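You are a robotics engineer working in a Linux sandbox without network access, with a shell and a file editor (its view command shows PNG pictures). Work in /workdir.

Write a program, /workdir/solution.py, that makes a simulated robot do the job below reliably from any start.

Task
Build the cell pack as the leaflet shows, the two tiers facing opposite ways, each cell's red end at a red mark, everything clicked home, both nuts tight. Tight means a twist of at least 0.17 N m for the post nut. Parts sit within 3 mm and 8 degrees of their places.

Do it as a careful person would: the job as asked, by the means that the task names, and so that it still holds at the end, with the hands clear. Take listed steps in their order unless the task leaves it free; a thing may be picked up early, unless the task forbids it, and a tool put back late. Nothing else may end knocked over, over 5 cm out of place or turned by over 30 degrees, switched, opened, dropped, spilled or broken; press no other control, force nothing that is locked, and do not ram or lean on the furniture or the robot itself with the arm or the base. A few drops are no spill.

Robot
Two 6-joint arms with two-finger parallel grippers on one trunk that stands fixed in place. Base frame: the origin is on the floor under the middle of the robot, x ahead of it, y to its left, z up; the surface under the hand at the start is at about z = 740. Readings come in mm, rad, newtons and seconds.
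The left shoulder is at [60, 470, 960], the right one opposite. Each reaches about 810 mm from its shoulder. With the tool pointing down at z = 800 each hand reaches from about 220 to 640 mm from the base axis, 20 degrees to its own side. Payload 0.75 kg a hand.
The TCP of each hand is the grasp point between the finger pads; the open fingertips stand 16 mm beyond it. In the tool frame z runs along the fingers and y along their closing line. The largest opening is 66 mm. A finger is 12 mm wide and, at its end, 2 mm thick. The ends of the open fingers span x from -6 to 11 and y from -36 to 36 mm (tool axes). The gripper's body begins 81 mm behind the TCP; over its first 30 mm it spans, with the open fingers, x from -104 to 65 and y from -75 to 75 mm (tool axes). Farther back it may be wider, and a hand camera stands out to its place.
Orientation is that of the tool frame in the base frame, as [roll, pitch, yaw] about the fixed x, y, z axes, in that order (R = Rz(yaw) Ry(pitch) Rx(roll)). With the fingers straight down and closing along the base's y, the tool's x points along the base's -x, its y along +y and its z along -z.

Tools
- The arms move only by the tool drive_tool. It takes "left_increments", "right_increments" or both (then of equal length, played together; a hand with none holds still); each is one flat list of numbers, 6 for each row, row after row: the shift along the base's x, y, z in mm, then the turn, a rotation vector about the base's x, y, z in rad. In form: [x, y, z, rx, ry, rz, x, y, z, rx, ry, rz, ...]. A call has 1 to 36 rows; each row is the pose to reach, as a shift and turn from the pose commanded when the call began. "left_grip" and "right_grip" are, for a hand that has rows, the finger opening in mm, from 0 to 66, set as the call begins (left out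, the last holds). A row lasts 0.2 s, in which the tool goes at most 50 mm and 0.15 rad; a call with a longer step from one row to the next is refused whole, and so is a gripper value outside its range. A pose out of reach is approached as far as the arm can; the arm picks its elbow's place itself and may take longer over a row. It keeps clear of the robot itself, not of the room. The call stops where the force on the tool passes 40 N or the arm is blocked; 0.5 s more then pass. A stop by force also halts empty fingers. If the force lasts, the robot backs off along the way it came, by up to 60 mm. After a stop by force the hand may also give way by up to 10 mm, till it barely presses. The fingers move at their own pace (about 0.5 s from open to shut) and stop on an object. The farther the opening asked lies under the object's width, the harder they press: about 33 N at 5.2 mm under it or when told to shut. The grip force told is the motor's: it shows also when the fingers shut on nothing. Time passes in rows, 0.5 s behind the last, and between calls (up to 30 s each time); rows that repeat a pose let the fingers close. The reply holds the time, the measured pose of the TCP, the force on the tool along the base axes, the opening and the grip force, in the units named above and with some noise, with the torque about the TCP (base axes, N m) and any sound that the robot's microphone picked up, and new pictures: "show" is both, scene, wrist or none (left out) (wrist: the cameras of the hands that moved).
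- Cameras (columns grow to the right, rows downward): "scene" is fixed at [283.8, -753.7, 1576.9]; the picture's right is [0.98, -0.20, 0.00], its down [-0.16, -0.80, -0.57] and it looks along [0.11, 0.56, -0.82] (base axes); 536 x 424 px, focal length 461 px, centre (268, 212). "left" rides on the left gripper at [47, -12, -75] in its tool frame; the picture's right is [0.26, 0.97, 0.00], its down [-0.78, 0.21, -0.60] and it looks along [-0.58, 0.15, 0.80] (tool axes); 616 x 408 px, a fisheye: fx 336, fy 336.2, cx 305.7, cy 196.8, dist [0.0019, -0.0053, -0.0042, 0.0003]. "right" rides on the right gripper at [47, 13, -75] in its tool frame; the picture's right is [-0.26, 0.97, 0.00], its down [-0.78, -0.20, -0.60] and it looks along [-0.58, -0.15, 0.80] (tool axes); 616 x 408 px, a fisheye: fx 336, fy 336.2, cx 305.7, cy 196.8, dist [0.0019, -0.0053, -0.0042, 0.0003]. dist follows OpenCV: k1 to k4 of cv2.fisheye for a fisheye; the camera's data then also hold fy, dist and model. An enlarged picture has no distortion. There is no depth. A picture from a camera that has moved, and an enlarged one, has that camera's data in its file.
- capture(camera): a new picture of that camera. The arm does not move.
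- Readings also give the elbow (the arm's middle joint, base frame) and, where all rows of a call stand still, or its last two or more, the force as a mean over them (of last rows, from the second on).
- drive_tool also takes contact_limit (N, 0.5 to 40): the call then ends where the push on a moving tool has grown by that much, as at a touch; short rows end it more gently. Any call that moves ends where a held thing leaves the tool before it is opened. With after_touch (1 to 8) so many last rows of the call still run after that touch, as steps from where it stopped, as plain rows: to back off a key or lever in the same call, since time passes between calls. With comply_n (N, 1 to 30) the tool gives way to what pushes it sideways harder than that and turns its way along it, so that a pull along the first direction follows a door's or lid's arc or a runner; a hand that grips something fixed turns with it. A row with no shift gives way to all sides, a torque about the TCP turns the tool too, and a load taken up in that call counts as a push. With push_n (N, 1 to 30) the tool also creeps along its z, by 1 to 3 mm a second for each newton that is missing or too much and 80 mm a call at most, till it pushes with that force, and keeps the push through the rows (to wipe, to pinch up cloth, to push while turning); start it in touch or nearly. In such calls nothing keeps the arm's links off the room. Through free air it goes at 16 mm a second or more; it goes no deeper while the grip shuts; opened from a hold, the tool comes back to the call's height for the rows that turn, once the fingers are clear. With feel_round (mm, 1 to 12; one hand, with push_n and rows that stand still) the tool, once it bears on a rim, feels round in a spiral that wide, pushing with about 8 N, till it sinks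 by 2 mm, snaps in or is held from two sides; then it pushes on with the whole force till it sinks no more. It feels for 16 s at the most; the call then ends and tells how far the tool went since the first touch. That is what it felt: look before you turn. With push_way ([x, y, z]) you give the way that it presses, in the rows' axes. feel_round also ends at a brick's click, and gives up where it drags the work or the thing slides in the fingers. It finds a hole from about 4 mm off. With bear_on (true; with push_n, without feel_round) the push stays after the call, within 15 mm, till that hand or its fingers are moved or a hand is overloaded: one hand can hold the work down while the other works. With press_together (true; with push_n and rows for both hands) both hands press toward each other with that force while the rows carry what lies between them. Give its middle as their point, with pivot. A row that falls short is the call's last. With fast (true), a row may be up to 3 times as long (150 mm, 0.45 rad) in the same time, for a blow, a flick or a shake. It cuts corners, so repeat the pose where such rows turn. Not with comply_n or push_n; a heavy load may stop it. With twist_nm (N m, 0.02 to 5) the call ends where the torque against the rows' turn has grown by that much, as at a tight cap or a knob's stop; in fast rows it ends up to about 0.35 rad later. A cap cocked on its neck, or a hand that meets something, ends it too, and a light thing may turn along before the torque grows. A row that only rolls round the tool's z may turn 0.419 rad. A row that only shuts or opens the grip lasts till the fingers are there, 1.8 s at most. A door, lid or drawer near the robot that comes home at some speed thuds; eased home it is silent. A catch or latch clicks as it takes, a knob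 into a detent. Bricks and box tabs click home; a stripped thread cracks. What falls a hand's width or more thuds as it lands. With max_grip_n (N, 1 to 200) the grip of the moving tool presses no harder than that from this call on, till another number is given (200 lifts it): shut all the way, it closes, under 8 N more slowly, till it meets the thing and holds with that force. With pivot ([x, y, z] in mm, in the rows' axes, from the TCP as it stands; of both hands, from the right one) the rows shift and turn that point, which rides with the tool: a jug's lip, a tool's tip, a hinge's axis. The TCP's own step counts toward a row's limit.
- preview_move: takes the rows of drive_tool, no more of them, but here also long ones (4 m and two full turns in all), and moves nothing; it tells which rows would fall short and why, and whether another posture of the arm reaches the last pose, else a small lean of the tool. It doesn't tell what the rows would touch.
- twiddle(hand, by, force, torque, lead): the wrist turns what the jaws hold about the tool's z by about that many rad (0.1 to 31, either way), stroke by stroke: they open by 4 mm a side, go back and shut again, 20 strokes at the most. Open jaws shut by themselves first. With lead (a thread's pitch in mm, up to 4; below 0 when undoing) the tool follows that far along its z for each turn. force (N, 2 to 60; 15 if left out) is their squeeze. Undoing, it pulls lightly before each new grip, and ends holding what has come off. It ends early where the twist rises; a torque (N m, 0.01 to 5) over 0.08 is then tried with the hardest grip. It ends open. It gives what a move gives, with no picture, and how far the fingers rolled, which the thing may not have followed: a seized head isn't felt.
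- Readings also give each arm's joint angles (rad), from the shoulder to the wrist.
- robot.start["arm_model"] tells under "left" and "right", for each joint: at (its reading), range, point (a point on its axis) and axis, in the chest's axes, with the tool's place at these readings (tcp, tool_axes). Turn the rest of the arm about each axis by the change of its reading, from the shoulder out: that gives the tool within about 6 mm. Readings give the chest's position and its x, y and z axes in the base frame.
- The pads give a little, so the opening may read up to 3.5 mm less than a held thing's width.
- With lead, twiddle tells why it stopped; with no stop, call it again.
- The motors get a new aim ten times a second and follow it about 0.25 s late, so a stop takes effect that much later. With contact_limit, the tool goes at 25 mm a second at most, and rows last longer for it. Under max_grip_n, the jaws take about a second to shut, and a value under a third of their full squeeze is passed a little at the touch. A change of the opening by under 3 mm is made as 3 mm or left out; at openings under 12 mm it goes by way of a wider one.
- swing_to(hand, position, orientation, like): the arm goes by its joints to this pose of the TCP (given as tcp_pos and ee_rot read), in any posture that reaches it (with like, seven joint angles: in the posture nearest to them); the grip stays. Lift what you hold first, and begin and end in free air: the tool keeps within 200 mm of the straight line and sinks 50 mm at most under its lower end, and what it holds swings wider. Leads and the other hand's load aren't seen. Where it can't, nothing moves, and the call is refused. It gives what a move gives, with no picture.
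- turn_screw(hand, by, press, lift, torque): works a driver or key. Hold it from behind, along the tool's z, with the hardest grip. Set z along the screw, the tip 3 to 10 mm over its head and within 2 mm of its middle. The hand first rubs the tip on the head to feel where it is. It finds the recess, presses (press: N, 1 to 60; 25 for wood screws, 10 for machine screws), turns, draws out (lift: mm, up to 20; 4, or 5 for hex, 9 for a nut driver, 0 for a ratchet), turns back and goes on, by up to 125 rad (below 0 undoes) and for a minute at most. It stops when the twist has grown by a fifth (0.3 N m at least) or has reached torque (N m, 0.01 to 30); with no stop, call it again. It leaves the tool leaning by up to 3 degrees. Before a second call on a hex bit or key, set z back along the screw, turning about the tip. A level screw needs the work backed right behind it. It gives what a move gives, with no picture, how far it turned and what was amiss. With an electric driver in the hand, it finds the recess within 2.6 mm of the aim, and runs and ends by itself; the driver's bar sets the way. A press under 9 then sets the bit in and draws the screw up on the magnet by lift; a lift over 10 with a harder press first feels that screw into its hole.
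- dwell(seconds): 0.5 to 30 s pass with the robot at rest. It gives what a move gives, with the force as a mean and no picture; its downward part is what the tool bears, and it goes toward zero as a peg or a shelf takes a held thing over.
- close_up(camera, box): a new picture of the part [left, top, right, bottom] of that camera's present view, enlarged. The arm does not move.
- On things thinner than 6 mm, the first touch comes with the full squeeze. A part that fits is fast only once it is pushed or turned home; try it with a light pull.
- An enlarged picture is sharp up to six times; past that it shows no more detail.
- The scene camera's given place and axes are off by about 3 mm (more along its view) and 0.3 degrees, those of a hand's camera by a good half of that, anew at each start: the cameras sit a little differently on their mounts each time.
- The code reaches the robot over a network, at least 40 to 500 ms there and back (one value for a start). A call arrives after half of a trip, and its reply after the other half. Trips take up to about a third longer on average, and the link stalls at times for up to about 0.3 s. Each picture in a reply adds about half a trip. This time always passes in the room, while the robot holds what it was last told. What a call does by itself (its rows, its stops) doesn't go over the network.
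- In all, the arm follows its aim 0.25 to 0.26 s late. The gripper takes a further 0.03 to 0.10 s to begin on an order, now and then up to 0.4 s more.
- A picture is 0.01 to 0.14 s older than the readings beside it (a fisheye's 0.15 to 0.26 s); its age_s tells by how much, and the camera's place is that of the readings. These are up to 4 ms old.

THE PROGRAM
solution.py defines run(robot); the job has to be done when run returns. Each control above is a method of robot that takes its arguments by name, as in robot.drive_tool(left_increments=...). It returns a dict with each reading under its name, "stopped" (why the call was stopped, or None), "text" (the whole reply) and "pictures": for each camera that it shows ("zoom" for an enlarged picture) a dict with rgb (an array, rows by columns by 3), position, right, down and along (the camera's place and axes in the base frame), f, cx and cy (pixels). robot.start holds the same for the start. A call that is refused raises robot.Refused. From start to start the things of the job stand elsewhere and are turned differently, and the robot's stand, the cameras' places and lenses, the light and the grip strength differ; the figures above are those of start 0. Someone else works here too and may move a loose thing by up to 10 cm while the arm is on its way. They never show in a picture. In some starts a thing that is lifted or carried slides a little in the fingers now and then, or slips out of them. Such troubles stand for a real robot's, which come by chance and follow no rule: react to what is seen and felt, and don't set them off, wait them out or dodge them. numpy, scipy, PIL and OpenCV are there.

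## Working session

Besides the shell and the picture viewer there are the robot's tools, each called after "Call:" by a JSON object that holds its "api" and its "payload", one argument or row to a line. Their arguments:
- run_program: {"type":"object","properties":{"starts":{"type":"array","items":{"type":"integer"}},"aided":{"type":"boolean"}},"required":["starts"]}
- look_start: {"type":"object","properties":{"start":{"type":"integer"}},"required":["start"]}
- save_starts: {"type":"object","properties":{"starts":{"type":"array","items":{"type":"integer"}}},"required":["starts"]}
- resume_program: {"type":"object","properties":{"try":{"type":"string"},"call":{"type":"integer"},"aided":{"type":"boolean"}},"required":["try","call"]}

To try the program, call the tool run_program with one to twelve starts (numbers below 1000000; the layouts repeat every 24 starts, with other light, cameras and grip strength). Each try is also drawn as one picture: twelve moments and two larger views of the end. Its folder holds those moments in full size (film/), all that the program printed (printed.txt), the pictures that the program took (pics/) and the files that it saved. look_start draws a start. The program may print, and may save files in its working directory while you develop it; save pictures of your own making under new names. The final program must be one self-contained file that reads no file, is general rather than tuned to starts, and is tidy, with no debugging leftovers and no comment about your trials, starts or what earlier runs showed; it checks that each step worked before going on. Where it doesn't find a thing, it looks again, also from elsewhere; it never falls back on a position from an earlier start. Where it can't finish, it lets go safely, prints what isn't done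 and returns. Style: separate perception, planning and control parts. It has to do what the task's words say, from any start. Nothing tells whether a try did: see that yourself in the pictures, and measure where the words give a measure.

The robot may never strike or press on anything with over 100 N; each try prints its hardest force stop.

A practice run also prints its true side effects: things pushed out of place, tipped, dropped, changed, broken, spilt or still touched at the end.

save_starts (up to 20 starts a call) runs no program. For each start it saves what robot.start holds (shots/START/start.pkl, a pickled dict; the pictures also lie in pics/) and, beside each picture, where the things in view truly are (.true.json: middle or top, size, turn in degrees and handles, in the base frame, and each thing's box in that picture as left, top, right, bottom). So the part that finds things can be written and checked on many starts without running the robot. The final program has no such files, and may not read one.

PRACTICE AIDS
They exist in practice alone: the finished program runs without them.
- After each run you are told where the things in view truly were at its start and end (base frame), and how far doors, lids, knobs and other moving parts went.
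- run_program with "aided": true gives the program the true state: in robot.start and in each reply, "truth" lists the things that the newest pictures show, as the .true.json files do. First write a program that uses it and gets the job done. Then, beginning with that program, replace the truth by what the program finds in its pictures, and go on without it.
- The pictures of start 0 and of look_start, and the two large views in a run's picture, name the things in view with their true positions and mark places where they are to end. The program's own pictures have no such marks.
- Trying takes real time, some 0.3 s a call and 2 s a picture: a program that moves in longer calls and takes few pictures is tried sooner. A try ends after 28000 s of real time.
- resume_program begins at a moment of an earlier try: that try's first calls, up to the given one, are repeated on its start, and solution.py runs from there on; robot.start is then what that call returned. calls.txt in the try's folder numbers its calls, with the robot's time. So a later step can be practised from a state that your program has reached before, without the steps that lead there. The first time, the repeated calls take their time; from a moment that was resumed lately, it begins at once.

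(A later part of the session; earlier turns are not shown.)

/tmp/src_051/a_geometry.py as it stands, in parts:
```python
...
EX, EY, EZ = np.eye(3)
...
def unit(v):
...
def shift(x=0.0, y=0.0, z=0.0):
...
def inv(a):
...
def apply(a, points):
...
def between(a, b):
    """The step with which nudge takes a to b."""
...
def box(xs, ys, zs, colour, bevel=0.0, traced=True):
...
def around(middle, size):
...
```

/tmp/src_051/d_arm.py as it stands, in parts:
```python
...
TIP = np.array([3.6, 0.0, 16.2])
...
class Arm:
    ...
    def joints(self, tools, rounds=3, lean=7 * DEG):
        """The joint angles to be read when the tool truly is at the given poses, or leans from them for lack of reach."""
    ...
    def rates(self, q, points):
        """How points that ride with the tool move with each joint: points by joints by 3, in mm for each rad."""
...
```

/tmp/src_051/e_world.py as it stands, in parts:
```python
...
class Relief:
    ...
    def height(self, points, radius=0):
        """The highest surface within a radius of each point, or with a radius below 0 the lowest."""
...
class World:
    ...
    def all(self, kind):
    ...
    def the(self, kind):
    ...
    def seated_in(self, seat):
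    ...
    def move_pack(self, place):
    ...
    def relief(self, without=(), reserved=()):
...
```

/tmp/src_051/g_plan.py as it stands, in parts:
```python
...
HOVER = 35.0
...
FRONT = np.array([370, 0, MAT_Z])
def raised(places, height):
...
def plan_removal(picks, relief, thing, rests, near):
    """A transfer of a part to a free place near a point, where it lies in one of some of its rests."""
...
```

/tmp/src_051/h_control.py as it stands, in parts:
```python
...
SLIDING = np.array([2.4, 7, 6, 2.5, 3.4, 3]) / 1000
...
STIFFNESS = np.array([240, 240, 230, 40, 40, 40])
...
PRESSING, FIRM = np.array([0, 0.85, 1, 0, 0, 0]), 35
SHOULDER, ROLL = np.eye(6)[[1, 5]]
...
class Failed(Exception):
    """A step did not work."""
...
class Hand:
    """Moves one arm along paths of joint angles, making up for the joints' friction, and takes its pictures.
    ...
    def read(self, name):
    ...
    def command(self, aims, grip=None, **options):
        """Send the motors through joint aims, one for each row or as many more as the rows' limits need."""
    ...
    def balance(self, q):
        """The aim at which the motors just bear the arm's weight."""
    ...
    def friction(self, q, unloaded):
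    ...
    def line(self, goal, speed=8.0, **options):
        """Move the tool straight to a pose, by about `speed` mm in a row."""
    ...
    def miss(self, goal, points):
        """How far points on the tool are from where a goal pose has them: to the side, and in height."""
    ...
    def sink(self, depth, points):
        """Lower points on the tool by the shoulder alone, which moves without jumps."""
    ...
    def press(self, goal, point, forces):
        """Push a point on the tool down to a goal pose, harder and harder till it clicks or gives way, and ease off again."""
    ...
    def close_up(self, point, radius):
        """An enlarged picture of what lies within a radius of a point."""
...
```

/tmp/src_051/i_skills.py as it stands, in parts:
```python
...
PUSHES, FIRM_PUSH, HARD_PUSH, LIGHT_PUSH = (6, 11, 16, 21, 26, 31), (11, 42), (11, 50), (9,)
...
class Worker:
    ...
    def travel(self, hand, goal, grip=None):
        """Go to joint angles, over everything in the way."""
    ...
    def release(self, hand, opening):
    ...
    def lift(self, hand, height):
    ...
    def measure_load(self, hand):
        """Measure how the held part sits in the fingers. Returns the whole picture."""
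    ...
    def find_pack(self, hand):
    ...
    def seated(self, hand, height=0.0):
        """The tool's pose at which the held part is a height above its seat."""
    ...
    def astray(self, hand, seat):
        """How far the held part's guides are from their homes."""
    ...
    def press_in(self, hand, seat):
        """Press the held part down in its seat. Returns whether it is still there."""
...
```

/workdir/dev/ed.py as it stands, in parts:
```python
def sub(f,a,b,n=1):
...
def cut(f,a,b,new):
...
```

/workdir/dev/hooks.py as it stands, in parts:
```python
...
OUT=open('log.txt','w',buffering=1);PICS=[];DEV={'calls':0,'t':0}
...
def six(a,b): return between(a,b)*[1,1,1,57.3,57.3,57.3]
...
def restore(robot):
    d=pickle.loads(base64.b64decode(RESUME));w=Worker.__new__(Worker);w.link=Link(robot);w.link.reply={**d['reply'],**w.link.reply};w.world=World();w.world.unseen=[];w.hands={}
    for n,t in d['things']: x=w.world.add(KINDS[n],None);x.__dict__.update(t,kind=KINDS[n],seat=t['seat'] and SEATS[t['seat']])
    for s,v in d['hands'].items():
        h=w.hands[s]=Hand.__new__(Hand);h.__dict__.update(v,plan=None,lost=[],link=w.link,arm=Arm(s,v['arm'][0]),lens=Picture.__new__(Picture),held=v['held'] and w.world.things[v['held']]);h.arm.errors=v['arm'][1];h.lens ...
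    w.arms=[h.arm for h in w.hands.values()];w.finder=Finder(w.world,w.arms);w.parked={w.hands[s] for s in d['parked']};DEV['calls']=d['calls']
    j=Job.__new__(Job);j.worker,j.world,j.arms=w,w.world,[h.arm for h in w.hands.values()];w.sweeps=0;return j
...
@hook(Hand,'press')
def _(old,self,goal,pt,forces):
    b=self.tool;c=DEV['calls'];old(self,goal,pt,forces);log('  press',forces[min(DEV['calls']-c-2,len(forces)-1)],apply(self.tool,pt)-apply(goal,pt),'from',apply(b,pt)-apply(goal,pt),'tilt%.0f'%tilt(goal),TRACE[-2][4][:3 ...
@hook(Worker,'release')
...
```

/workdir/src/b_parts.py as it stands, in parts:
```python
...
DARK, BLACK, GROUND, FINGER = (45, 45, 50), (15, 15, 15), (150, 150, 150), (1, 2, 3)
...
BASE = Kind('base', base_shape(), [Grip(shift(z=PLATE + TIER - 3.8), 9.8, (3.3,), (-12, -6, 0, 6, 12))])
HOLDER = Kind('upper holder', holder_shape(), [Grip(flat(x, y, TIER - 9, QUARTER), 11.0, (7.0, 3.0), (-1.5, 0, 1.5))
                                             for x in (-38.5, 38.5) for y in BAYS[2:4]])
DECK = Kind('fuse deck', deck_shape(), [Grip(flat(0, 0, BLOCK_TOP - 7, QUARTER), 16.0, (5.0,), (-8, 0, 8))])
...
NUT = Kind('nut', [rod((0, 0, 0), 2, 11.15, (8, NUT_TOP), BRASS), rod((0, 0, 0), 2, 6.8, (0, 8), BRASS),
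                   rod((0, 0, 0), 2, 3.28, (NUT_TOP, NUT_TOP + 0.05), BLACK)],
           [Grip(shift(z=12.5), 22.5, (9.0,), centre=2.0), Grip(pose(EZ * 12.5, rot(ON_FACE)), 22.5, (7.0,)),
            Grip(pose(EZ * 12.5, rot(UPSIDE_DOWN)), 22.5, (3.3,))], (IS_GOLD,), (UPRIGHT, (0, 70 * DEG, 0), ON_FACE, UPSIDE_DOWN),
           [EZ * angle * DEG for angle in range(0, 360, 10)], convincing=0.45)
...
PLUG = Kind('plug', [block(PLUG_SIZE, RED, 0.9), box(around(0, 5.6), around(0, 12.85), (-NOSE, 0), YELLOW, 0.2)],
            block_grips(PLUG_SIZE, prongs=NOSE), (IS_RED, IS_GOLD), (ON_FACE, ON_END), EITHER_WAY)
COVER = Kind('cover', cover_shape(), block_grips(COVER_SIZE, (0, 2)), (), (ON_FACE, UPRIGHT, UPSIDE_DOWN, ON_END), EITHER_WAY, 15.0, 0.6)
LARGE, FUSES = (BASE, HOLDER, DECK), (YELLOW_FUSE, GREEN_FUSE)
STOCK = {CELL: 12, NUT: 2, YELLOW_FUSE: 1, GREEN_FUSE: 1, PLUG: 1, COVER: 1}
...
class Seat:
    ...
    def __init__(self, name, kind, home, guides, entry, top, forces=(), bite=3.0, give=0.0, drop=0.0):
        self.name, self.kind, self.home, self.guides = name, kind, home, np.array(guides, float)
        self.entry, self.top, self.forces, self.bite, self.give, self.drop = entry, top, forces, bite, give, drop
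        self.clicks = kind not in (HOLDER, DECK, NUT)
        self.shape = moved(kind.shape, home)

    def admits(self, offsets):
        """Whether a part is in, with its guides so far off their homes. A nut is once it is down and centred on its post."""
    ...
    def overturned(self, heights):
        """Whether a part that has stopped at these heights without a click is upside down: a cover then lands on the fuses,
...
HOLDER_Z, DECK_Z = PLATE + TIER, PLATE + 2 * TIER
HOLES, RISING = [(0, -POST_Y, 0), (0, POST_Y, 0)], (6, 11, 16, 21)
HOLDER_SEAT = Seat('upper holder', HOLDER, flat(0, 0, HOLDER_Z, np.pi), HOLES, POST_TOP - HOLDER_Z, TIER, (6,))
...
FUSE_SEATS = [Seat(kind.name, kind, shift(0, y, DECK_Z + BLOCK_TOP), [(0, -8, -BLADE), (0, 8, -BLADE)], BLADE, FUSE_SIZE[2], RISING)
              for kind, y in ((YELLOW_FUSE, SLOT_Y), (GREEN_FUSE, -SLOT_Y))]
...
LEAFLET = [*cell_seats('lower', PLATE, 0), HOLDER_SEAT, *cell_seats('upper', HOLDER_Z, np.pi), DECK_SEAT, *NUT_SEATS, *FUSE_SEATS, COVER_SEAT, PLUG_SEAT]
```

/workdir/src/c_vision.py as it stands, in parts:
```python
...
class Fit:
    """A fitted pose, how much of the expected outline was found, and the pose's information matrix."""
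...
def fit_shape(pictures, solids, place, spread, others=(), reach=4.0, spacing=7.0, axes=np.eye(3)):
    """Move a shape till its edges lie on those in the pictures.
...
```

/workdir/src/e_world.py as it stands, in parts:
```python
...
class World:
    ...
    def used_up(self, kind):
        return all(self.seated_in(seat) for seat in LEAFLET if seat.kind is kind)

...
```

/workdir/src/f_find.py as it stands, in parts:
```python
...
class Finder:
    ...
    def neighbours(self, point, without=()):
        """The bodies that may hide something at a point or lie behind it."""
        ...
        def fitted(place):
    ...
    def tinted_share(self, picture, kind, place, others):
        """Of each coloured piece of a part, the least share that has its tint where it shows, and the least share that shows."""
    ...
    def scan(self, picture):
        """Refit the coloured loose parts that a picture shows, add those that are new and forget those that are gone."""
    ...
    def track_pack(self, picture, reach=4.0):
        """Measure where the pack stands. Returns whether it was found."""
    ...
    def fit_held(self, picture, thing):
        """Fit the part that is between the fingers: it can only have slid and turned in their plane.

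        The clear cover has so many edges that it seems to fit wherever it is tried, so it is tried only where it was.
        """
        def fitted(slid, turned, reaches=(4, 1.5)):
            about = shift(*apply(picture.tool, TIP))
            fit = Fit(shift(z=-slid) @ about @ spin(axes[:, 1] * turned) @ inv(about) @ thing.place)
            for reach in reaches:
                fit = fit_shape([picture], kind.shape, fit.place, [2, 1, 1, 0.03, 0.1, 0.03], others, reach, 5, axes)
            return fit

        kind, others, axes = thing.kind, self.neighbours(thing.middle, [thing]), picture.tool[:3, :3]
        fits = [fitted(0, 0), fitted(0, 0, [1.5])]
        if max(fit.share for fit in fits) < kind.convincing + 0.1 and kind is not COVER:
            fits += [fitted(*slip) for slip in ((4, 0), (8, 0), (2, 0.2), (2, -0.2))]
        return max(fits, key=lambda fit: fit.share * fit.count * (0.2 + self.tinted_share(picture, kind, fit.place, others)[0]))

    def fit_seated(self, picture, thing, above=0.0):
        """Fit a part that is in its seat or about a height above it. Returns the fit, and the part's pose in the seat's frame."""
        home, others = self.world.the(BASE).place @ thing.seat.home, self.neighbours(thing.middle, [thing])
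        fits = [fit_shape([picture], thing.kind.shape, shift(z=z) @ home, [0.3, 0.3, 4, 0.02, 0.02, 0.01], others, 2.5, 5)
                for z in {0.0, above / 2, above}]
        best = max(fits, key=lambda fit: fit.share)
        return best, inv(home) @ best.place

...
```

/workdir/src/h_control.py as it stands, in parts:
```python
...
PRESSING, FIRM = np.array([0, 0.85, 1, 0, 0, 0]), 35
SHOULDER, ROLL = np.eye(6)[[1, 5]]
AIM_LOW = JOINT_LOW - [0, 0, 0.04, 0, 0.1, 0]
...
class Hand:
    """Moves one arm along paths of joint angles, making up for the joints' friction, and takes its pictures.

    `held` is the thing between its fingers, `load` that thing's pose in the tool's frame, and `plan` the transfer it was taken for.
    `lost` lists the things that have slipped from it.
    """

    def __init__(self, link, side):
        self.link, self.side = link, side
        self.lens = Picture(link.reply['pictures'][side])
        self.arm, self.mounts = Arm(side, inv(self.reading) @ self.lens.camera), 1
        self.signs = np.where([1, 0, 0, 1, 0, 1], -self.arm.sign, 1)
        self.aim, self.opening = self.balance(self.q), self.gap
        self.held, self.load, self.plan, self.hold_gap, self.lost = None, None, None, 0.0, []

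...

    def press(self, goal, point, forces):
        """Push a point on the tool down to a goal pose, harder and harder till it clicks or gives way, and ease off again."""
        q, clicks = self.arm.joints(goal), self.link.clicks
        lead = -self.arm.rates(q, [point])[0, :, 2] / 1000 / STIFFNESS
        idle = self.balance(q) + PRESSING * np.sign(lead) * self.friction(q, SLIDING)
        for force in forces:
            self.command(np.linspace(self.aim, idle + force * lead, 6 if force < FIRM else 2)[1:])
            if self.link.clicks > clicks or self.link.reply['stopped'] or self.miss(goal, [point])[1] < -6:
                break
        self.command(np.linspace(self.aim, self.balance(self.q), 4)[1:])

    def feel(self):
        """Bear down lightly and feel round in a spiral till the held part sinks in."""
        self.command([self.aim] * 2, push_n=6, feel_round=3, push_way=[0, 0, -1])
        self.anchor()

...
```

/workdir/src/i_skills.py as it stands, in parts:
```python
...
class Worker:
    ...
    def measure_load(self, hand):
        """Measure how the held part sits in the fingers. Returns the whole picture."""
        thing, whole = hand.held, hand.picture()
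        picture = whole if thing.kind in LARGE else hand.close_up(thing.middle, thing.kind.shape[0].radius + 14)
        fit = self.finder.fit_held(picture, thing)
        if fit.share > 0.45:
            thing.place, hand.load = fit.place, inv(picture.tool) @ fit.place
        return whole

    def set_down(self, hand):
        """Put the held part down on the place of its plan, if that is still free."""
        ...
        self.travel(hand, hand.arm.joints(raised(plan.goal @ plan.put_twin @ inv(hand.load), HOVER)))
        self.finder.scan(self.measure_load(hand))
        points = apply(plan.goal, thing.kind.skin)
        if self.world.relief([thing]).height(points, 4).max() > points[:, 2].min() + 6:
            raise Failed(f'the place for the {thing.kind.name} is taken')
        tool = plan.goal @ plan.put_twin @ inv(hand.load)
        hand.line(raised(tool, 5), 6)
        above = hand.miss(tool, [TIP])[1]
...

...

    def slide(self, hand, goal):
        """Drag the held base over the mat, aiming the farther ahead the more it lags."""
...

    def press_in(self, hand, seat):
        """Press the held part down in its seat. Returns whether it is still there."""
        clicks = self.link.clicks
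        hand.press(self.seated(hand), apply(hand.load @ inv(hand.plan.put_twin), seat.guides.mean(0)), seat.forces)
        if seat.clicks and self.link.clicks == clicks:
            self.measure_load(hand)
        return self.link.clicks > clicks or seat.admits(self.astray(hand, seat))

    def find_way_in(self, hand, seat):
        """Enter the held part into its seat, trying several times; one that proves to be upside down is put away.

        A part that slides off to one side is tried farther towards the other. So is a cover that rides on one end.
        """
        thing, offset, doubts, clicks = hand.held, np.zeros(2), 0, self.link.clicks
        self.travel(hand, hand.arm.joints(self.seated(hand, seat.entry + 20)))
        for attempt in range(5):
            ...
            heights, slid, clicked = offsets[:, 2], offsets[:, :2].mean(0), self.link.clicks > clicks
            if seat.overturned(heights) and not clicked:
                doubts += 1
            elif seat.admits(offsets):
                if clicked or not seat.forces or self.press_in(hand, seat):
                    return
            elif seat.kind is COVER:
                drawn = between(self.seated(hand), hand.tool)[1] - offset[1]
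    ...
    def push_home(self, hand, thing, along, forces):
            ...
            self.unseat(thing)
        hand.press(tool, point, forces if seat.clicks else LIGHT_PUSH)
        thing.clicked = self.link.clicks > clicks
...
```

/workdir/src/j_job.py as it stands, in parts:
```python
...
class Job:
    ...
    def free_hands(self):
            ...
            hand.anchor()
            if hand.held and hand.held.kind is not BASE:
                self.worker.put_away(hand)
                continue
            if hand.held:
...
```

```bash
cd /workdir; cat > /tmp/e1.py <<'E'
exec(open('/workdir/dev/ed.py').read())
cut('f','''        kind, others, axes = thing.kind, self.neighbours(thing.middle, [thing]), picture.tool[:3, :3]
        fits = [fitted(0, 0), fitted''','    def fit_seated','''        def merit(fit):
            moved_by = between(thing.place, fit.place)
            far = np.linalg.norm(moved_by[:3]) + 20 * np.linalg.norm(moved_by[3:])
            return fit.share ** 2 * fit.count * (0.2 + self.tinted_share(picture, kind, fit.place, others)[0]) / (1 + 0.05 * far)

        kind, others, axes = thing.kind, self.neighbours(thing.middle, [thing]), picture.tool[:3, :3]
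        fits = [fitted(0, 0), fitted(0, 0, [1.5])]
        if max(fit.share for fit in fits) < kind.convincing + 0.1 and kind is not COVER:
            fits += [fitted(*slip) for slip in ((4, 0), (8, 0), (2, 0.2), (2, -0.2))]
        return max(fits, key=merit)

''')
sub('e',"return all(self.seated_in(seat) for seat in LEAFLET if seat.kind is kind)","return sum(not thing.loose for thing in self.all(kind)) >= STOCK.get(kind, 1)")
cut('h','    def press(self','    def feel','''    def press(self, goal, point, forces, swaying=False):
        """Push a point on the tool down to a goal pose, harder and harder till it clicks or gives way, and ease off again.

        The joints' friction slants the push in the plane of the tool's lean. `swaying` in that plane frees a part that jams by this.
        """
        q, clicks = self.arm.joints(goal), self.link.clicks
        leads = self.arm.rates(q, [point])[0] / 1000 / STIFFNESS[:, None]
        idle = self.balance(q) - PRESSING * np.sign(leads[:, 2]) * self.friction(q, SLIDING)
        ahead = swaying * unit(goal[:3, 2] * [1, 1, 0])
        for force in forces:
            aims = [idle + force * leads @ (slant * ahead - EZ) for slant in SWAY[:None if swaying and force > 12 else 1]]
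            self.command([*np.linspace(self.aim, aims[0], 6 if force < FIRM else 2)[1:], *aims[1:]])
            if self.link.clicks > clicks or self.link.reply['stopped'] or self.miss(goal, [point])[1] < -6:
                break
        self.command(np.linspace(self.aim, self.balance(self.q), 4)[1:])

''')
sub('h',"SHOULDER, ROLL =","# The slants of a swaying push, row by row.\nSWAY = (0.1, 0.17, 0.24, 0.3, 0.24, 0.16, 0.08, 0, -0.08, 0, 0.1)\nSHOULDER, ROLL =")
sub('h','''    `lost` lists the things that have slipped from it.''','''    It is `sure` of the load unless that did not show clearly at the last look. `lost` lists the things that have slipped from it.''')
sub('h',"self.held, self.load, self.plan, self.hold_gap, self.lost = None, None, None, 0.0, []","self.held, self.load, self.plan, self.sure, self.hold_gap, self.lost = None, None, None, True, 0.0, []")
sub('b',"        self.clicks = kind not in (HOLDER, DECK, NUT)\n","        self.clicks, self.jams = kind not in (HOLDER, DECK, NUT), kind in (*FUSES, PLUG)\n")
sub('b',"(6, 11, 16, 21)","(6, 11, 16, 21, 26)")
sub('i',"""        if fit.share > 0.45:
            thing.place""","""        hand.sure = fit.share > thing.kind.convincing - 0.3
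        if fit.share > 0.45:
            thing.place""")
cut('i','    def set_down(self','    def slide','''    def try_place(self, hand, wary=True):
        """Put the held part down on the place of its plan; if `wary`, only where that proves to be free. Returns whether it let go."""
        plan, thing = hand.plan, hand.held
        self.travel(hand, hand.arm.joints(raised(plan.goal @ plan.put_twin @ inv(hand.load), HOVER)))
        picture, points = self.measure_load(hand), apply(plan.goal, thing.kind.skin)
        wary = wary and hand.sure
        if wary:
            self.finder.scan(picture)
            if self.world.relief([thing]).height(points, 4).max() > points[:, 2].min() + 6:
                return False
        tool = plan.goal @ plan.put_twin @ inv(hand.load)
        hand.line(raised(tool, 5), 6)
        above = hand.miss(tool, [TIP])[1]
        if above < 11:
            hand.sink(above + 6, [TIP])
        if wary and hand.miss(tool, [TIP])[1] > 7:
            self.world.unseen.append(([box(around(0, 90), around(0, 90), (-10, above), GROUND)], shift(*points.mean(0))))
            self.lift(hand, HOVER)
            return False
        hand.command([hand.balance(hand.q)])
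        self.release(hand, plan.width + 12)
        self.lift(hand, HOVER)
        return True

    def put_away(self, hand):
        """Set the held part down on a free place in front of the pack, or failing that where it came from."""
        thing, first = hand.held, hand.plan
        first.pick.costs = np.where(np.arange(len(first.pick.costs)) == first.number, 0, np.inf)
        for aside in (100, 200, 300, 400):
            plan = plan_removal([first.pick], self.world.relief([thing]), thing, thing.kind.rests, FRONT + EY * hand.arm.sign * aside)
            if plan:
                hand.plan = plan
                if self.try_place(hand):
                    return
        hand.plan.goal, hand.plan.put_twin = first.pick.place, first.pick_twin
        self.try_place(hand, wary=False)

    def set_down(self, hand):
        if not self.try_place(hand):
            self.put_away(hand)

''')
sub('i',"""        self.measure_load(hand)
        if hand.held.kind not in LARGE:
            self.find_pack(hand)
        return apply(""","""        self.measure_load(hand)
        if not hand.sure:
            raise Failed(f'the {hand.held.kind.name} has shifted in the fingers')
        if hand.held.kind not in LARGE:
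            self.find_pack(hand)
        return apply(""")
cut('i','    def press_in(self','    def find_way_in','''    def press_in(self, hand, seat):
        """Press the held part down in its seat, once more if it is to click and doesn't. Returns whether it is still there."""
        clicks = self.link.clicks
        for _ in range(2):
            hand.press(self.seated(hand), apply(hand.load @ inv(hand.plan.put_twin), seat.guides.mean(0)), seat.forces, seat.jams)
            if self.link.clicks > clicks:
                return True
            if not seat.clicks:
                break
            self.measure_load(hand)
            if not (hand.sure and seat.admits(self.astray(hand, seat))):
                return False
        return seat.admits(self.astray(hand, seat))

''')
sub('i',"""            if seat.overturned(heights) and not clicked:
                doubts += 1
            elif seat.admits(offsets):
                if clicked or not seat.forces or self.press_in(hand, seat):
                    return
""","""            if not (hand.sure or clicked):
                raise Failed(f'the {thing.kind.name} has shifted in the fingers')
            if seat.overturned(heights) and not clicked:
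                doubts += 1
            elif seat.admits(offsets):
                if clicked or not seat.forces or self.press_in(hand, seat):
                    return
""")
sub('i',"hand.press(tool, point, forces if seat.clicks else LIGHT_PUSH)","hand.press(tool, point, forces if seat.clicks else LIGHT_PUSH, seat.jams)")
sub('j',"""            if hand.held and hand.held.kind is not BASE:
                self.worker.put_away(hand)""","""            if hand.held and hand.held.kind is not BASE:
                self.worker.lift(hand, HOVER)
                self.worker.put_away(hand)""")
sub('/workdir/dev/hooks.py',"def _(old,self,goal,pt,forces):\n    b=self.tool;c=DEV['calls'];old(self,goal,pt,forces)","def _(old,self,goal,pt,forces,*a):\n    b=self.tool;c=DEV['calls'];old(self,goal,pt,forces,*a)")
sub('/workdir/dev/hooks.py',"h.__dict__.update(v,plan=None,","h.__dict__.update(v,sure=True,plan=None,")
E
python3 /tmp/e1.py; sed -n 175,200p src/f_find.py; cat dev/build.py
```

```text
    def crowded(self, kind, place):
        """Whether a part would be inside another one."""
        return any(solid.distance(apply(inv(at) @ place, kind.cores[0])).min() < 0
                   for solids, at in self.neighbours(place[:3, 3]) if solids is not MAT.shape for solid in solids)

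    def discover(self, picture, free):
        """Yield the kind and fit of each coloured part that lies on the pixels that are free for its tint."""
        free = free & (tints(picture.rgb) > 0.5)
        pixels = np.argwhere(free.any(2))[:, ::-1]
        points = picture.on_level(pixels, MAT_Z + 5)
        usable = picture.clear(pixels) & self.on_table(points, 30) & (np.linalg.norm(points - picture.camera[:3, 3], axis=1) < 380)
        free[pixels[~usable, 1], pixels[~usable, 0]] = False
        for alike in ((CELL,), (PLUG,), (GREEN_FUSE,), (YELLOW_FUSE, NUT)):
            kinds = [kind for kind in alike if not self.world.used_up(kind)]
            while kinds:
                _, labels, sizes, middles = cv2.connectedComponentsWithStats(free[..., kinds[0].tints[0]].astype(np.uint8))
                k = 1 + sizes[1:, 4].argmax() if len(sizes) > 1 else 0
                if not k or sizes[k, 4] < (300 if CELL in kinds else 110) * picture.scale(picture.on_level(middles[k], MAT_Z)) ** 2:
                    break
                fit, kind = max(((self.identify(picture, kind, middles[k]), kind) for kind in kinds), key=lambda pair: pair[0].share)
                covered = picture.silhouette(kind.shape, fit.place, 3.0)
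                if fit.share > 0.55 and self.tinted_share(picture, kind, fit.place, [])[1] > 0.6 and (covered & (labels == k)).any():
                    yield kind, fit
                    free[covered] = False
                else:
import sys,glob,pickle,base64
parts=[open(f).read() for f in sorted(glob.glob('/workdir/src/*.py'))]
ck=[a for a in sys.argv[1:] if '@' in a]
parts+=['\n\n'+open(f).read() for f in sys.argv[1:] if f not in ck]
if len(sys.argv)>1: parts.append('\nRESUME=RESUME_AT=None\n')
if ck:
    run,name=ck[0].split('@');run=sorted(glob.glob(f'/workdir/runs/{run}*'))[0];d=pickle.load(open(run+'/ck.pkl','rb'))[name]
    parts.append('RESUME=%r;RESUME_AT=%r\n'%(base64.b64encode(pickle.dumps(d)),name));print('resume',run.split('/')[-1],'call',d['calls'])
open('/workdir/solution.py','w').write(''.join(parts))
```

```bash
cd /workdir; echo "STOP='green fuse'" > dev/stopg.py; python3 dev/build.py && python3 dev/mock.py 2>&1 | tail -5; python3 dev/build.py dev/hooks.py dev/x6.py dev/stopg.py 051_start118@'yellow fuse'
```

```text
Trouble: the fuse deck is not to be seen.
Trouble: the fuse deck is not to be seen.
Trouble: the fuse deck is not to be seen.
Not done: lower cell 6, lower cell 5, lower cell 1, lower cell 2, lower cell 3, lower cell 4, upper holder, upper cell 6, upper cell 5, upper cell 1, upper cell 2, upper cell 3, upper cell 4, fuse deck, left nut, right nut, yellow fuse, green fuse, cover, plug
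mock ok 53 95.30000000000001
resume 051_start118 call 1068
```

Call:
{"api": "resume_program", "payload": {
  "try": "051_start118",
  "call": 1068
}}

```text
start 118: the program ran to its end; ended at 2177 s after 108 calls; force stops 5, the hardest at 40 N; side effects: none; picture: runs/052_start118/film.png
truly, at the start (base frame, mm): pack base middle [520.0, -80.0, 782.0], turned -91.0 degrees; upper cell holder middle [530.0, 190.0, 761.0], turned 89.0 degrees; fuse deck middle [516.0, -350.0, 767.0], turned -91.0 degrees; lithium cell middle [378.0, 99.0, 759.0], turned -91.0 degrees; lithium cell middle [261.0, 140.0, 749.0], turned 137.0 degrees; lithium cell middle [440.0, 146.0, 759.0], turned -127.0 degrees; lithium cell middle [382.0, 165.0, 759.0], turned -177.0 degrees; lithium cell middle [280.0, 271.0, 749.0], turned 134.0 degrees; lithium cell middle [453.0, 246.0, 759.0], turned 159.0 degrees; lithium cell middle [293.0, -250.0, 749.0], turned 9.0 degrees; lithium cell middle [368.0, -289.0, 759.0], turned -91.0 degrees; lithium cell middle [367.0, -327.0, 759.0], turned -91.0 degrees; lithium cell middle [366.0, -365.0, 759.0], turned -91.0 degrees; lithium cell middle [321.0, -468.0, 759.0], turned 66.0 degrees; lithium cell middle [451.0, -583.0, 749.0], turned 90.0 degrees; post nut middle [409.0, -179.0, 758.0], turned -100.0 degrees
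truly, at the end (base frame, mm): pack base middle [469.0, -3.0, 782.0], turned -94.0 degrees; upper cell holder middle [471.0, -3.0, 791.0], turned 86.0 degrees; fuse deck middle [471.0, -4.0, 812.0], turned -94.0 degrees; lithium cell middle [476.0, 71.0, 792.0], turned 85.0 degrees; lithium cell middle [474.0, 44.0, 792.0], turned 87.0 degrees; lithium cell middle [472.0, 17.0, 792.0], turned 87.0 degrees; lithium cell middle [473.0, 16.0, 769.0], turned -93.0 degrees; lithium cell middle [475.0, 43.0, 769.0], turned 86.0 degrees; lithium cell middle [470.0, -22.0, 792.0], turned 86.0 degrees; lithium cell middle [468.0, -49.0, 792.0], turned 86.0 degrees; lithium cell middle [466.0, -76.0, 792.0], turned 86.0 degrees; lithium cell middle [471.0, -23.0, 769.0], turned -94.0 degrees; lithium cell middle [469.0, -50.0, 769.0], turned -94.0 degrees; lithium cell middle [467.0, -76.0, 769.0], turned 87.0 degrees; post nut middle [478.0, 96.0, 816.0], turned 40.0 degrees; post nut middle [465.0, -102.0, 816.0], turned 75.0 degrees
Trouble: the green fuse has shifted in the fingers.
built
```

```bash
cd /workdir; cut -c1-150 runs/052_start118/log.txt | grep -v "pack True"
```

```text
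    0 c1068 approach r gree(381 -101 753 y14 e45) cost 6.06 tilts 42 52 w 28.80 40.80 to green fuse
 2001 c1072   measure green fuse 1.00 238 [-0.13 -0.4   0.29 -0.29 -0.03  0.03]
 2001 c1072   seen [ 0.35 -0.56  0.06 -4.65 -0.71  0.28] ok
 2012 c1079   grasp miss [-2.58  0.41  1.35  0.06  0.56  0.32] gap 27.80 33.10
 2024 c1086   held 0.90 127 [-0.6  -0.43  0.02  0.48  0.04  1.24]
 2030 c1090   held 0.83 110 [-1.49  0.03  2.65  0.5  -1.18  0.02]
 2037 c1094   align 0.51 -> 0.27 in 3, above 3.3
 2039 c1095   sink 10.27 [ 0.14 -1.85 -7.42] F [-1.3, -4.6, 5.0]
 2042 c1098   held 0.85 96 [-0.31 -0.09 -0.08  0.34 -1.5   0.06]
 2042 c1098   enter green fuse [0. 0.] [6.27 6.38] aside 1.1 
 2059 c1104   press 26 [-1.72  0.17 -3.82] from [1.03 0.16 6.33] tilt55 [ 6.  6. 30.]
 2060 c1106   held 0.64 55 [-5.67  0.27  4.76  0.55 -0.74 -0.64]
 2066 c1110   held 0.72 59 [ 2.12 -0.06  3.6  -0.11 11.28  0.28]
 2075 c1115   unsteady 2
 2075 c1116   held 0.32 71 [ -5.08   0.13  -1.36   0.18 -12.81  -0.06]
 2075 c1116 FAILED the green fuse has shifted in the fingers
 2092 c1124   held 0.71 119 [ 4.03  0.34  2.68 -0.22 -8.14 -0.12]
 2096 c1126   sink 9.96 [ -1.97  -3.53 -10.14] F [-0.3, -0.1, 3.6]
 2097 c1127   let go green fuse 27.80
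 2098 c1128   released gree(405 -174 748 y-90 e66) in pack [ -49.67 -173.15   -3.21  124.38    2.02 -125.76] gap 40.60
 2106 c1133 approach r gree(390 -175 754 y-89 e27) cost 5.83 tilts 23 68 w 28.80 40.80 to green fuse
 2113 c1137   unsteady 2
 2113 c1138   measure green fuse 0.86 232 [ 0.16 -0.   -0.17  0.2  -0.14 -0.18]
 2113 c1138   seen [-0.6  -0.42 -0.05 -1.93  0.84 -0.91] ok
 2121 c1142   grasp miss [ 0.19 -0.85  1.06  0.01 -0.24 -0.07] gap 27.80 33.30
 2137 c1150   held 1.00 183 [ 0.66 -0.23  0.14 -0.15 -0.03  0.52]
 2142 c1154   held 0.99 178 [ 0.03  0.   -0.02 -0.06  0.1   0.03]
 2151 c1160   align 1.67 -> 0.27 in 5, above 8.8
 2153 c1161   sink 4.28 [-0.83 -0.85 -6.4 ] F [-2.5, -6.0, 4.4]
 2155 c1163   align 0.57 -> 0.32 in 2, above 2.3
 2157 c1164   sink 9.28 [-0.03 -0.61 -4.62] F [-1.9, -0.7, 5.7]
 2160 c1166   press 3 [ 0.11 -0.04  1.1 ] from [-0.05 -0.27  2.66] tilt67 [-1. -3.  8.]
 2163 c1169   held 0.99 131 [-0.11 -0.07 -0.02  0.19 -0.57  0.1 ]
 2163 c1169   enter green fuse [0. 0.] [6.01 6.11] aside 0.6 
 2171 c1172   text ['heard: snap']
 2173 c1173   press 16 [ 0.2   0.32 -0.29] from [0.14 0.54 6.06] tilt68 [-1.  3. 24.]
 2173 c1173   let go green fuse 27.80
 2174 c1174   released gree(471 -26 833 y86 e50) in pack [  0.31 -18.75  71.21   0.39   0.69   0.27] gap 40.60
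 2177 c1176 == checkpoint green fuse
```

```bash
cd /workdir; cat dev/vv.py | head -30; python3 dev/vv.py 052_start118:1086,1090,1098,1106,1110,1116,1169; python3 dev/pf.py 'green fuse' 052
```

```text
# vv.py RUN:n,n RUN:n ... -> v/a.png : the pictures at or just before these calls
exec(open('/workdir/dev/lib.py').read())
ims=[]
for a in sys.argv[1:]:
    run,ns=a.split(':');A,pics,W=loadrun(run,False)
    for n in ns.split(','):
        raw=n.endswith('r');n=int(n.rstrip('r'));p=[p for p in pics if p.number<=n][-1];nx=[q for q in pics if q.number>p.number]
        im=p.rgb.copy() if raw else draw(p,mkworld([t for t in (nx[0].world if nx else p.world) if not t[2] and t[0] not in('base',)]))
        im=cv2.resize(im,(int(im.shape[1]*340/im.shape[0]),340),interpolation=cv2.INTER_AREA);cv2.putText(im,run[9:]+':%d'%p.number,(4,18),0,.6,(255,0,255),2);ims.append(im)
rows=[[]]
for im in ims:
    if sum(i.shape[1] for i in rows[-1])+im.shape[1]>1400: rows.append([])
    rows[-1].append(im)
rows=[np.hstack(r) for r in rows];w=max(r.shape[1] for r in rows)
cv2.imwrite('/workdir/v/a.png',np.vstack([np.pad(r,((0,0),(0,w-r.shape[1]),(0,0))) for r in rows])[...,::-1])
55 052118 r NO  -0.1  3.3( -1 -1  5)|-0.3  3.8( -1 -1 11)|-1.5  5.8(  0 -1 14)|-2.0  8.2( -2 -3 16)|-2.6 10.3( -2 -3 18)|-2.4 10.0(  0  1 -1)
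68 052118 r ok   0.2  0.8(  0 -0  6)|-0.2  2.8(  0 -1 10)| 0.3  6.5( -2 -2 13)| 0.3  6.3(  0  0 -0)
```

View /workdir/v/a.png

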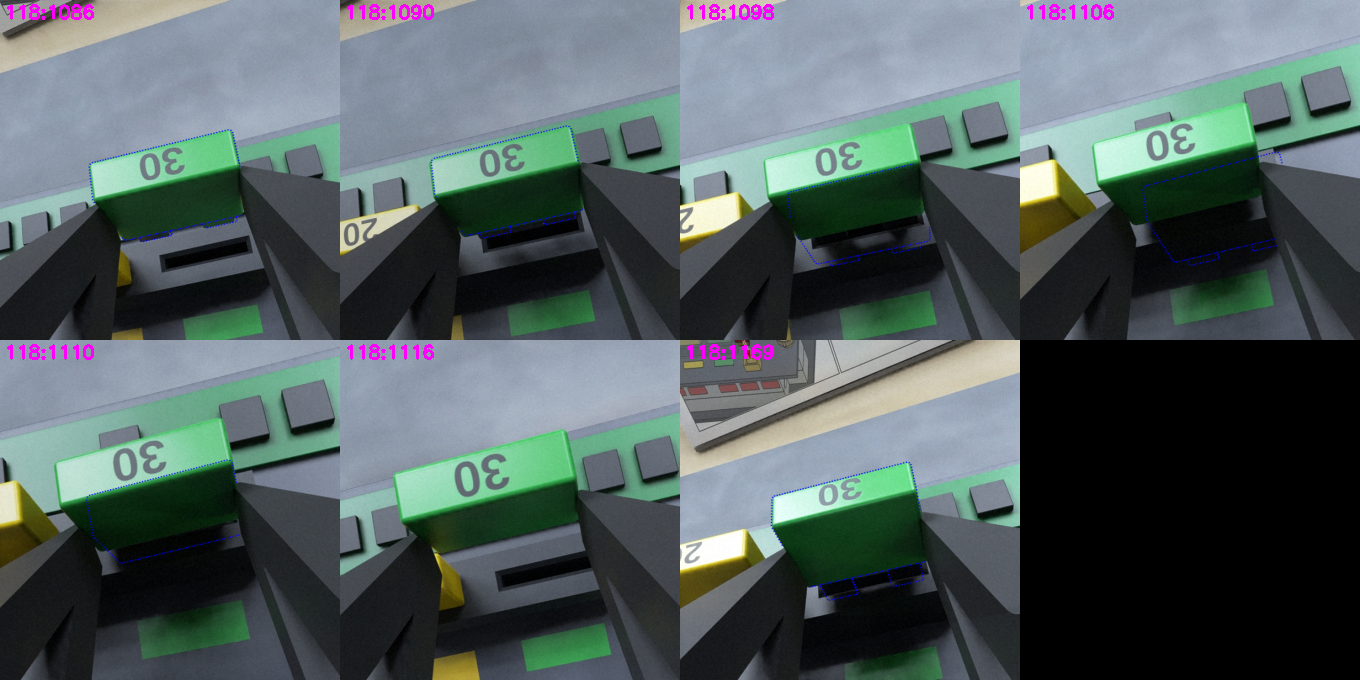

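```bash
cd /workdir; cat > dev/lab1.py <<'E'
STOP='green fuse'
def watch(hand,tag):
    w=DEV['W'];t=hand.held or w.world.seated_in(FUSE_SEATS[1]);base=w.world.the(BASE);keep=base.place
    p=hand.picture();OUT.write('');ok=w.finder.track_pack(p,4) ;flex=six(keep,base.place)
    c=hand.close_up(t.middle,32);home=base.place@FUSE_SEATS[1].home;others=w.finder.neighbours(t.middle,[t])
    fits=[]
    for z in (0,2.5,5,7):
        f=Fit(shift(z=z)@home)
        for r in (2.5,1.2): f=fit_shape([c],t.kind.shape,f.place,[1,1,4,.06,.06,.03],others,r,5)
        fits.append(f)
    f=max(fits,key=lambda f:f.share**2*f.count)
    print(tag,'fuse %.2f %d'%(f.share,f.count),six(np.eye(4),inv(home)@f.place),'pack seen',flex,'F',hand.read('force'))
    w.world.move_pack(keep)
class Done(BaseException): pass
def press(self,goal,point,forces,swaying=False):
    if len(forces)<3: return _press(self,goal,point,forces,swaying)
    q,clicks=self.arm.joints(goal),self.link.clicks
    leads=self.arm.rates(q,[point])[0]/1000/STIFFNESS[:,None]
    idle=self.balance(q)-PRESSING*np.sign(leads[:,2])*self.friction(q,SLIDING)
    watch(self,'0')
    for force in forces[:4]:
        self.command(np.linspace(self.aim,idle+force*leads@(-EZ),6)[1:])
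        watch(self,'%d %s'%(force,apply(self.tool,point)-apply(goal,point)))
        if self.link.clicks>clicks: print('click');break
    self.command(np.linspace(self.aim,self.balance(self.q),4)[1:]);watch(self,'off')
    raise Done
_press=Hand.press;Hand.press=press
_run=run
def run(robot):
    try: _run(robot)
    except Done: pass
E
python3 dev/build.py dev/hooks.py dev/x6.py dev/lab1.py 051_start118@'yellow fuse'
```

```text
resume 051_start118 call 1068
```

Call:
{"api": "resume_program", "payload": {
  "try": "051_start118",
  "call": 1068
}}

```text
start 118: the program ran to its end; ended at 2096 s after 55 calls; force stops 0; side effects: pack fuse green is still touched; picture: runs/053_start118/film.png
truly, at the start (base frame, mm): pack base middle [520.0, -80.0, 782.0], turned -91.0 degrees; upper cell holder middle [530.0, 190.0, 761.0], turned 89.0 degrees; fuse deck middle [516.0, -350.0, 767.0], turned -91.0 degrees; lithium cell middle [378.0, 99.0, 759.0], turned -91.0 degrees; lithium cell middle [261.0, 140.0, 749.0], turned 137.0 degrees; lithium cell middle [440.0, 146.0, 759.0], turned -127.0 degrees; lithium cell middle [382.0, 165.0, 759.0], turned -177.0 degrees; lithium cell middle [280.0, 271.0, 749.0], turned 134.0 degrees; lithium cell middle [453.0, 246.0, 759.0], turned 159.0 degrees; lithium cell middle [293.0, -250.0, 749.0], turned 9.0 degrees; lithium cell middle [368.0, -289.0, 759.0], turned -91.0 degrees; lithium cell middle [367.0, -327.0, 759.0], turned -91.0 degrees; lithium cell middle [366.0, -365.0, 759.0], turned -91.0 degrees; lithium cell middle [321.0, -468.0, 759.0], turned 66.0 degrees; lithium cell middle [451.0, -583.0, 749.0], turned 90.0 degrees; post nut middle [409.0, -179.0, 758.0], turned -100.0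 degrees
truly, at the end (base frame, mm): pack base middle [476.0, 4.0, 782.0], turned -92.0 degrees; upper cell holder middle [478.0, 4.0, 791.0], turned 88.0 degrees; fuse deck middle [478.0, 4.0, 812.0], turned -92.0 degrees; post nut middle [483.0, 103.0, 816.0], turned 41.0 degrees; post nut middle [475.0, -95.0, 816.0], turned 76.0 degrees; yellow blade fuse middle [479.0, 22.0, 827.0], turned 88.0 degrees; green blade fuse middle [477.0, -16.0, 829.0], turned 88.0 degrees; fuse hood middle [355.0, -178.0, 760.0], turned -91.0 degrees; arming link middle [280.0, -7.0, 745.0], turned -90.0 degrees; cell pack board middle [478.0, -79.0, 751.0], turned -91.0 degrees; cell pack leaflet middle [801.0, -114.0, 873.0], turned -83.0 degrees
0 fuse 0.82 73 [-0.26 -0.3   5.87  0.26  1.08  0.24] pack seen [ 0.22  0.15 -0.2   0.    0.12  0.09] F [-9.5, -16.3, 8.5]
6 [1.12 0.43 4.58] fuse 1.00 63 [ 0.19 -0.03  4.86  0.16  1.78 -0.05] pack seen [ 0.46  0.48 -0.29  0.05  0.08  0.04] F [-0.1, 0.8, 13.5]
11 [1.12 0.5  4.66] fuse 0.99 74 [ 0.15  0.03  4.67  0.63  1.49 -0.11] pack seen [ 0.4   0.41 -0.25  0.03  0.05  0.13] F [2.4, 4.6, 18.0]
16 [-0.89  0.59  1.13] fuse 0.99 75 [-0.15 -0.01  1.16  1.54 -1.59  0.14] pack seen [ 0.49  0.86 -0.32  0.1   0.19  0.06] F [0.0, -1.2, 22.3]
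21 [-0.86  0.8   0.49] fuse 0.99 78 [-0.2   0.04  0.92  0.93 -1.59  0.05] pack seen [ 0.48  0.73 -0.32  0.04  0.26  0.06] F [5.9, 9.3, 27.8]
off fuse 0.99 77 [-0.31  0.01  0.84  0.92 -1.45  0.17] pack seen [ 0.5   0.51 -0.07  0.03  0.23 -0.02] F [1.1, 0.9, -0.6]
```

```bash
cd /workdir; python3 - <<'E'
s=open('dev/lab1.py').read()
a=s.index("    for force in forces[:4]:");b=s.index("        if self.link.clicks>clicks")
s=s[:a]+"""    for f in LAB:
        self.command(np.linspace(self.aim,idle+leads@(np.array(f)*[1,1,-1]),6)[1:])
        watch(self,'%s %s'%(f,apply(self.tool,point)-apply(goal,point)))
"""+s[b:]
open('dev/lab1.py','w').write(s)
E
echo "LAB=[(0,0,6),(0,0,11),(0,0,16),(2,0,16),(4,0,16),(6,0,16),(8,0,16),(4,0,21),(7,0,21),(4,3,21),(4,-3,21),(4,0,26),(4,0,31)]" > dev/labp.py; python3 dev/build.py dev/hooks.py dev/x6.py dev/lab1.py dev/labp.py 051_start118@'yellow fuse'
```

```text
resume 051_start118 call 1068
```

Call:
{"api": "resume_program", "payload": {
  "try": "051_start118",
  "call": 1068
}}

```text
start 118: the program ran to its end; ended at 2115 s after 75 calls; force stops 0; side effects: pack fuse green is still touched; picture: runs/054_start118/film.png
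truly, at the start (base frame, mm): pack base middle [520.0, -80.0, 782.0], turned -91.0 degrees; upper cell holder middle [530.0, 190.0, 761.0], turned 89.0 degrees; fuse deck middle [516.0, -350.0, 767.0], turned -91.0 degrees; lithium cell middle [378.0, 99.0, 759.0], turned -91.0 degrees; lithium cell middle [261.0, 140.0, 749.0], turned 137.0 degrees; lithium cell middle [440.0, 146.0, 759.0], turned -127.0 degrees; lithium cell middle [382.0, 165.0, 759.0], turned -177.0 degrees; lithium cell middle [280.0, 271.0, 749.0], turned 134.0 degrees; lithium cell middle [453.0, 246.0, 759.0], turned 159.0 degrees; lithium cell middle [293.0, -250.0, 749.0], turned 9.0 degrees; lithium cell middle [368.0, -289.0, 759.0], turned -91.0 degrees; lithium cell middle [367.0, -327.0, 759.0], turned -91.0 degrees; lithium cell middle [366.0, -365.0, 759.0], turned -91.0 degrees; lithium cell middle [321.0, -468.0, 759.0], turned 66.0 degrees; lithium cell middle [451.0, -583.0, 749.0], turned 90.0 degrees; post nut middle [409.0, -179.0, 758.0], turned -100.0 degrees
truly, at the end (base frame, mm): pack base middle [475.0, 3.0, 782.0], turned -92.0 degrees; upper cell holder middle [478.0, 3.0, 791.0], turned 88.0 degrees; fuse deck middle [478.0, 2.0, 812.0], turned -92.0 degrees; post nut middle [482.0, 102.0, 816.0], turned 41.0 degrees; post nut middle [475.0, -96.0, 816.0], turned 76.0 degrees; yellow blade fuse middle [478.0, 21.0, 827.0], turned 88.0 degrees; green blade fuse middle [476.0, -17.0, 830.0], turned 88.0 degrees; fuse hood middle [355.0, -178.0, 760.0], turned -91.0 degrees; arming link middle [280.0, -7.0, 745.0], turned -90.0 degrees; cell pack board middle [478.0, -79.0, 751.0], turned -91.0 degrees; cell pack leaflet middle [801.0, -114.0, 873.0], turned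 -83.0 degrees
0 fuse 1.00 61 [ 0.34  0.62  5.71 -0.19 -1.14  0.12] pack seen [ 0.4   0.39 -0.13  0.06 -0.    0.04] F [-4.2, -6.0, 9.0]
(0, 0, 6) [0.77 1.14 3.27] fuse 1.00 61 [-0.1   0.25  4.81  0.38 -1.72 -0.09] pack seen [ 0.25  0.45 -0.38 -0.01 -0.07  0.1 ] F [1.7, 3.9, 12.3]
(0, 0, 11) [0.59 0.66 2.09] fuse 0.99 74 [-0.34 -0.03  3.69  0.71 -2.24  0.01] pack seen [ 0.3   0.23 -0.29 -0.03  0.17  0.08] F [2.5, 4.4, 15.6]
(0, 0, 16) [0.19 0.98 1.34] fuse 1.00 75 [-0.23  0.04  3.21  1.11 -2.69 -0.01] pack seen [ 0.22  0.63 -0.34  0.05  0.06  0.14] F [0.8, 0.0, 22.1]
(2, 0, 16) [-0.01  0.85  1.2 ] fuse 0.99 74 [-0.21  0.02  3.19  1.03 -2.55 -0.03] pack seen [ 0.06  0.45 -0.27  0.03  0.04  0.17] F [1.7, 5.5, 20.1]
(4, 0, 16) [-0.04  0.71  1.17] fuse 0.99 74 [-0.19 -0.    2.97  1.16 -2.62  0.03] pack seen [ 0.02  0.32 -0.19  0.01  0.09  0.11] F [3.8, 9.8, 20.7]
(6, 0, 16) [-0.05  0.59  1.05] fuse 0.99 74 [-0.24  0.    3.03  1.18 -2.61 -0.01] pack seen [ 0.13  0.27 -0.34  0.02  0.05  0.18] F [-1.3, 5.9, 20.6]
(8, 0, 16) [0.1  0.52 0.91] fuse 0.99 74 [-0.27 -0.05  3.08  1.13 -2.54  0.06] pack seen [ 0.2   0.19 -0.34 -0.02  0.01  0.11] F [-7.6, -6.4, 19.7]
(4, 0, 21) [0.16 0.61 0.88] fuse 1.00 74 [ 0.15  0.08  2.12  1.39 -1.72  0.18] pack seen [ 0.26  0.27 -0.38  0.03  0.01  0.09] F [1.6, 4.9, 25.6]
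(7, 0, 21) [0.37 0.43 0.27] fuse 0.99 74 [-0.2  -0.05  2.92  1.24 -2.33 -0.07] pack seen [ 0.29  0.16 -0.62  0.01  0.05  0.21] F [3.7, 13.9, 26.2]
(4, 3, 21) [0.42 0.63 0.04] fuse 1.00 75 [-0.16 -0.01  2.65  1.16 -2.1  -0.02] pack seen [ 0.38  0.13 -0.67 -0.01  0.05  0.16] F [-2.3, -1.8, 26.3]
(4, -3, 21) [ 0.32  0.42 -0.29] fuse 1.00 75 [ 0.   -0.08  2.15  1.29 -2.11 -0.07] pack seen [ 0.31  0.03 -0.52  0.07  0.06  0.18] F [6.6, 12.5, 22.8]
(4, 0, 26) [-0.43  0.07 -0.67] fuse 1.00 77 [ 0.05 -0.06  1.98  1.38 -2.23  0.04] pack seen [ 0.02 -0.28 -0.28  0.06  0.05  0.1 ] F [3.7, 6.7, 28.4]
(4, 0, 31) [-1.76  0.15 -4.29] fuse 0.95 81 [-0.4  -0.14  3.36  1.33 -3.27  0.13] pack seen [-0.38 -0.31 -0.44  0.02  0.11  0.1 ] F [5.2, 3.0, 30.7]
off fuse 0.95 83 [-0.55 -0.12  2.8   1.45 -2.54  0.08] pack seen [-0.04 -0.84 -0.25  0.01  0.11  0.04] F [3.2, 4.4, -2.0]
```

```bash
cd /workdir; python3 - <<'E'
s=open('dev/lab1.py').read()
s=s.replace("idle+leads@(np.array(f)*[1,1,-1])","idle+leads@(np.array(f[:3])*[1,1,-1])-np.eye(6)[2]*np.sign(leads[:,2])*self.friction(q,SLIDING)*(f[3]-1)")
s=s.replace("apply(goal,point)))\n        if","apply(goal,point))+' dq%s'%((self.q-q)*1000).round())\n        if")
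s=s.replace(",'pack seen',flex","")
s=s.replace("    watch(self,'0')","    print('leads',leads.T*1000,'q',q);watch(self,'0 dq%s'%((self.q-q)*1000).round())")
open('dev/lab1.py','w').write(s)
E
echo "LAB=[(0,0,6,1),(0,0,11,1),(0,0,16,1),(0,0,16,-1),(3,0,16,-1),(6,0,16,-1),(0,0,16,1),(0,0,21,1),(0,0,21,-1),(3,0,21,-1),(6,0,21,-1),(0,0,21,1)]" > dev/labp.py; python3 dev/build.py dev/hooks.py dev/x6.py dev/lab1.py dev/labp.py 051_start118@'yellow fuse'
```

```text
resume 051_start118 call 1068
```

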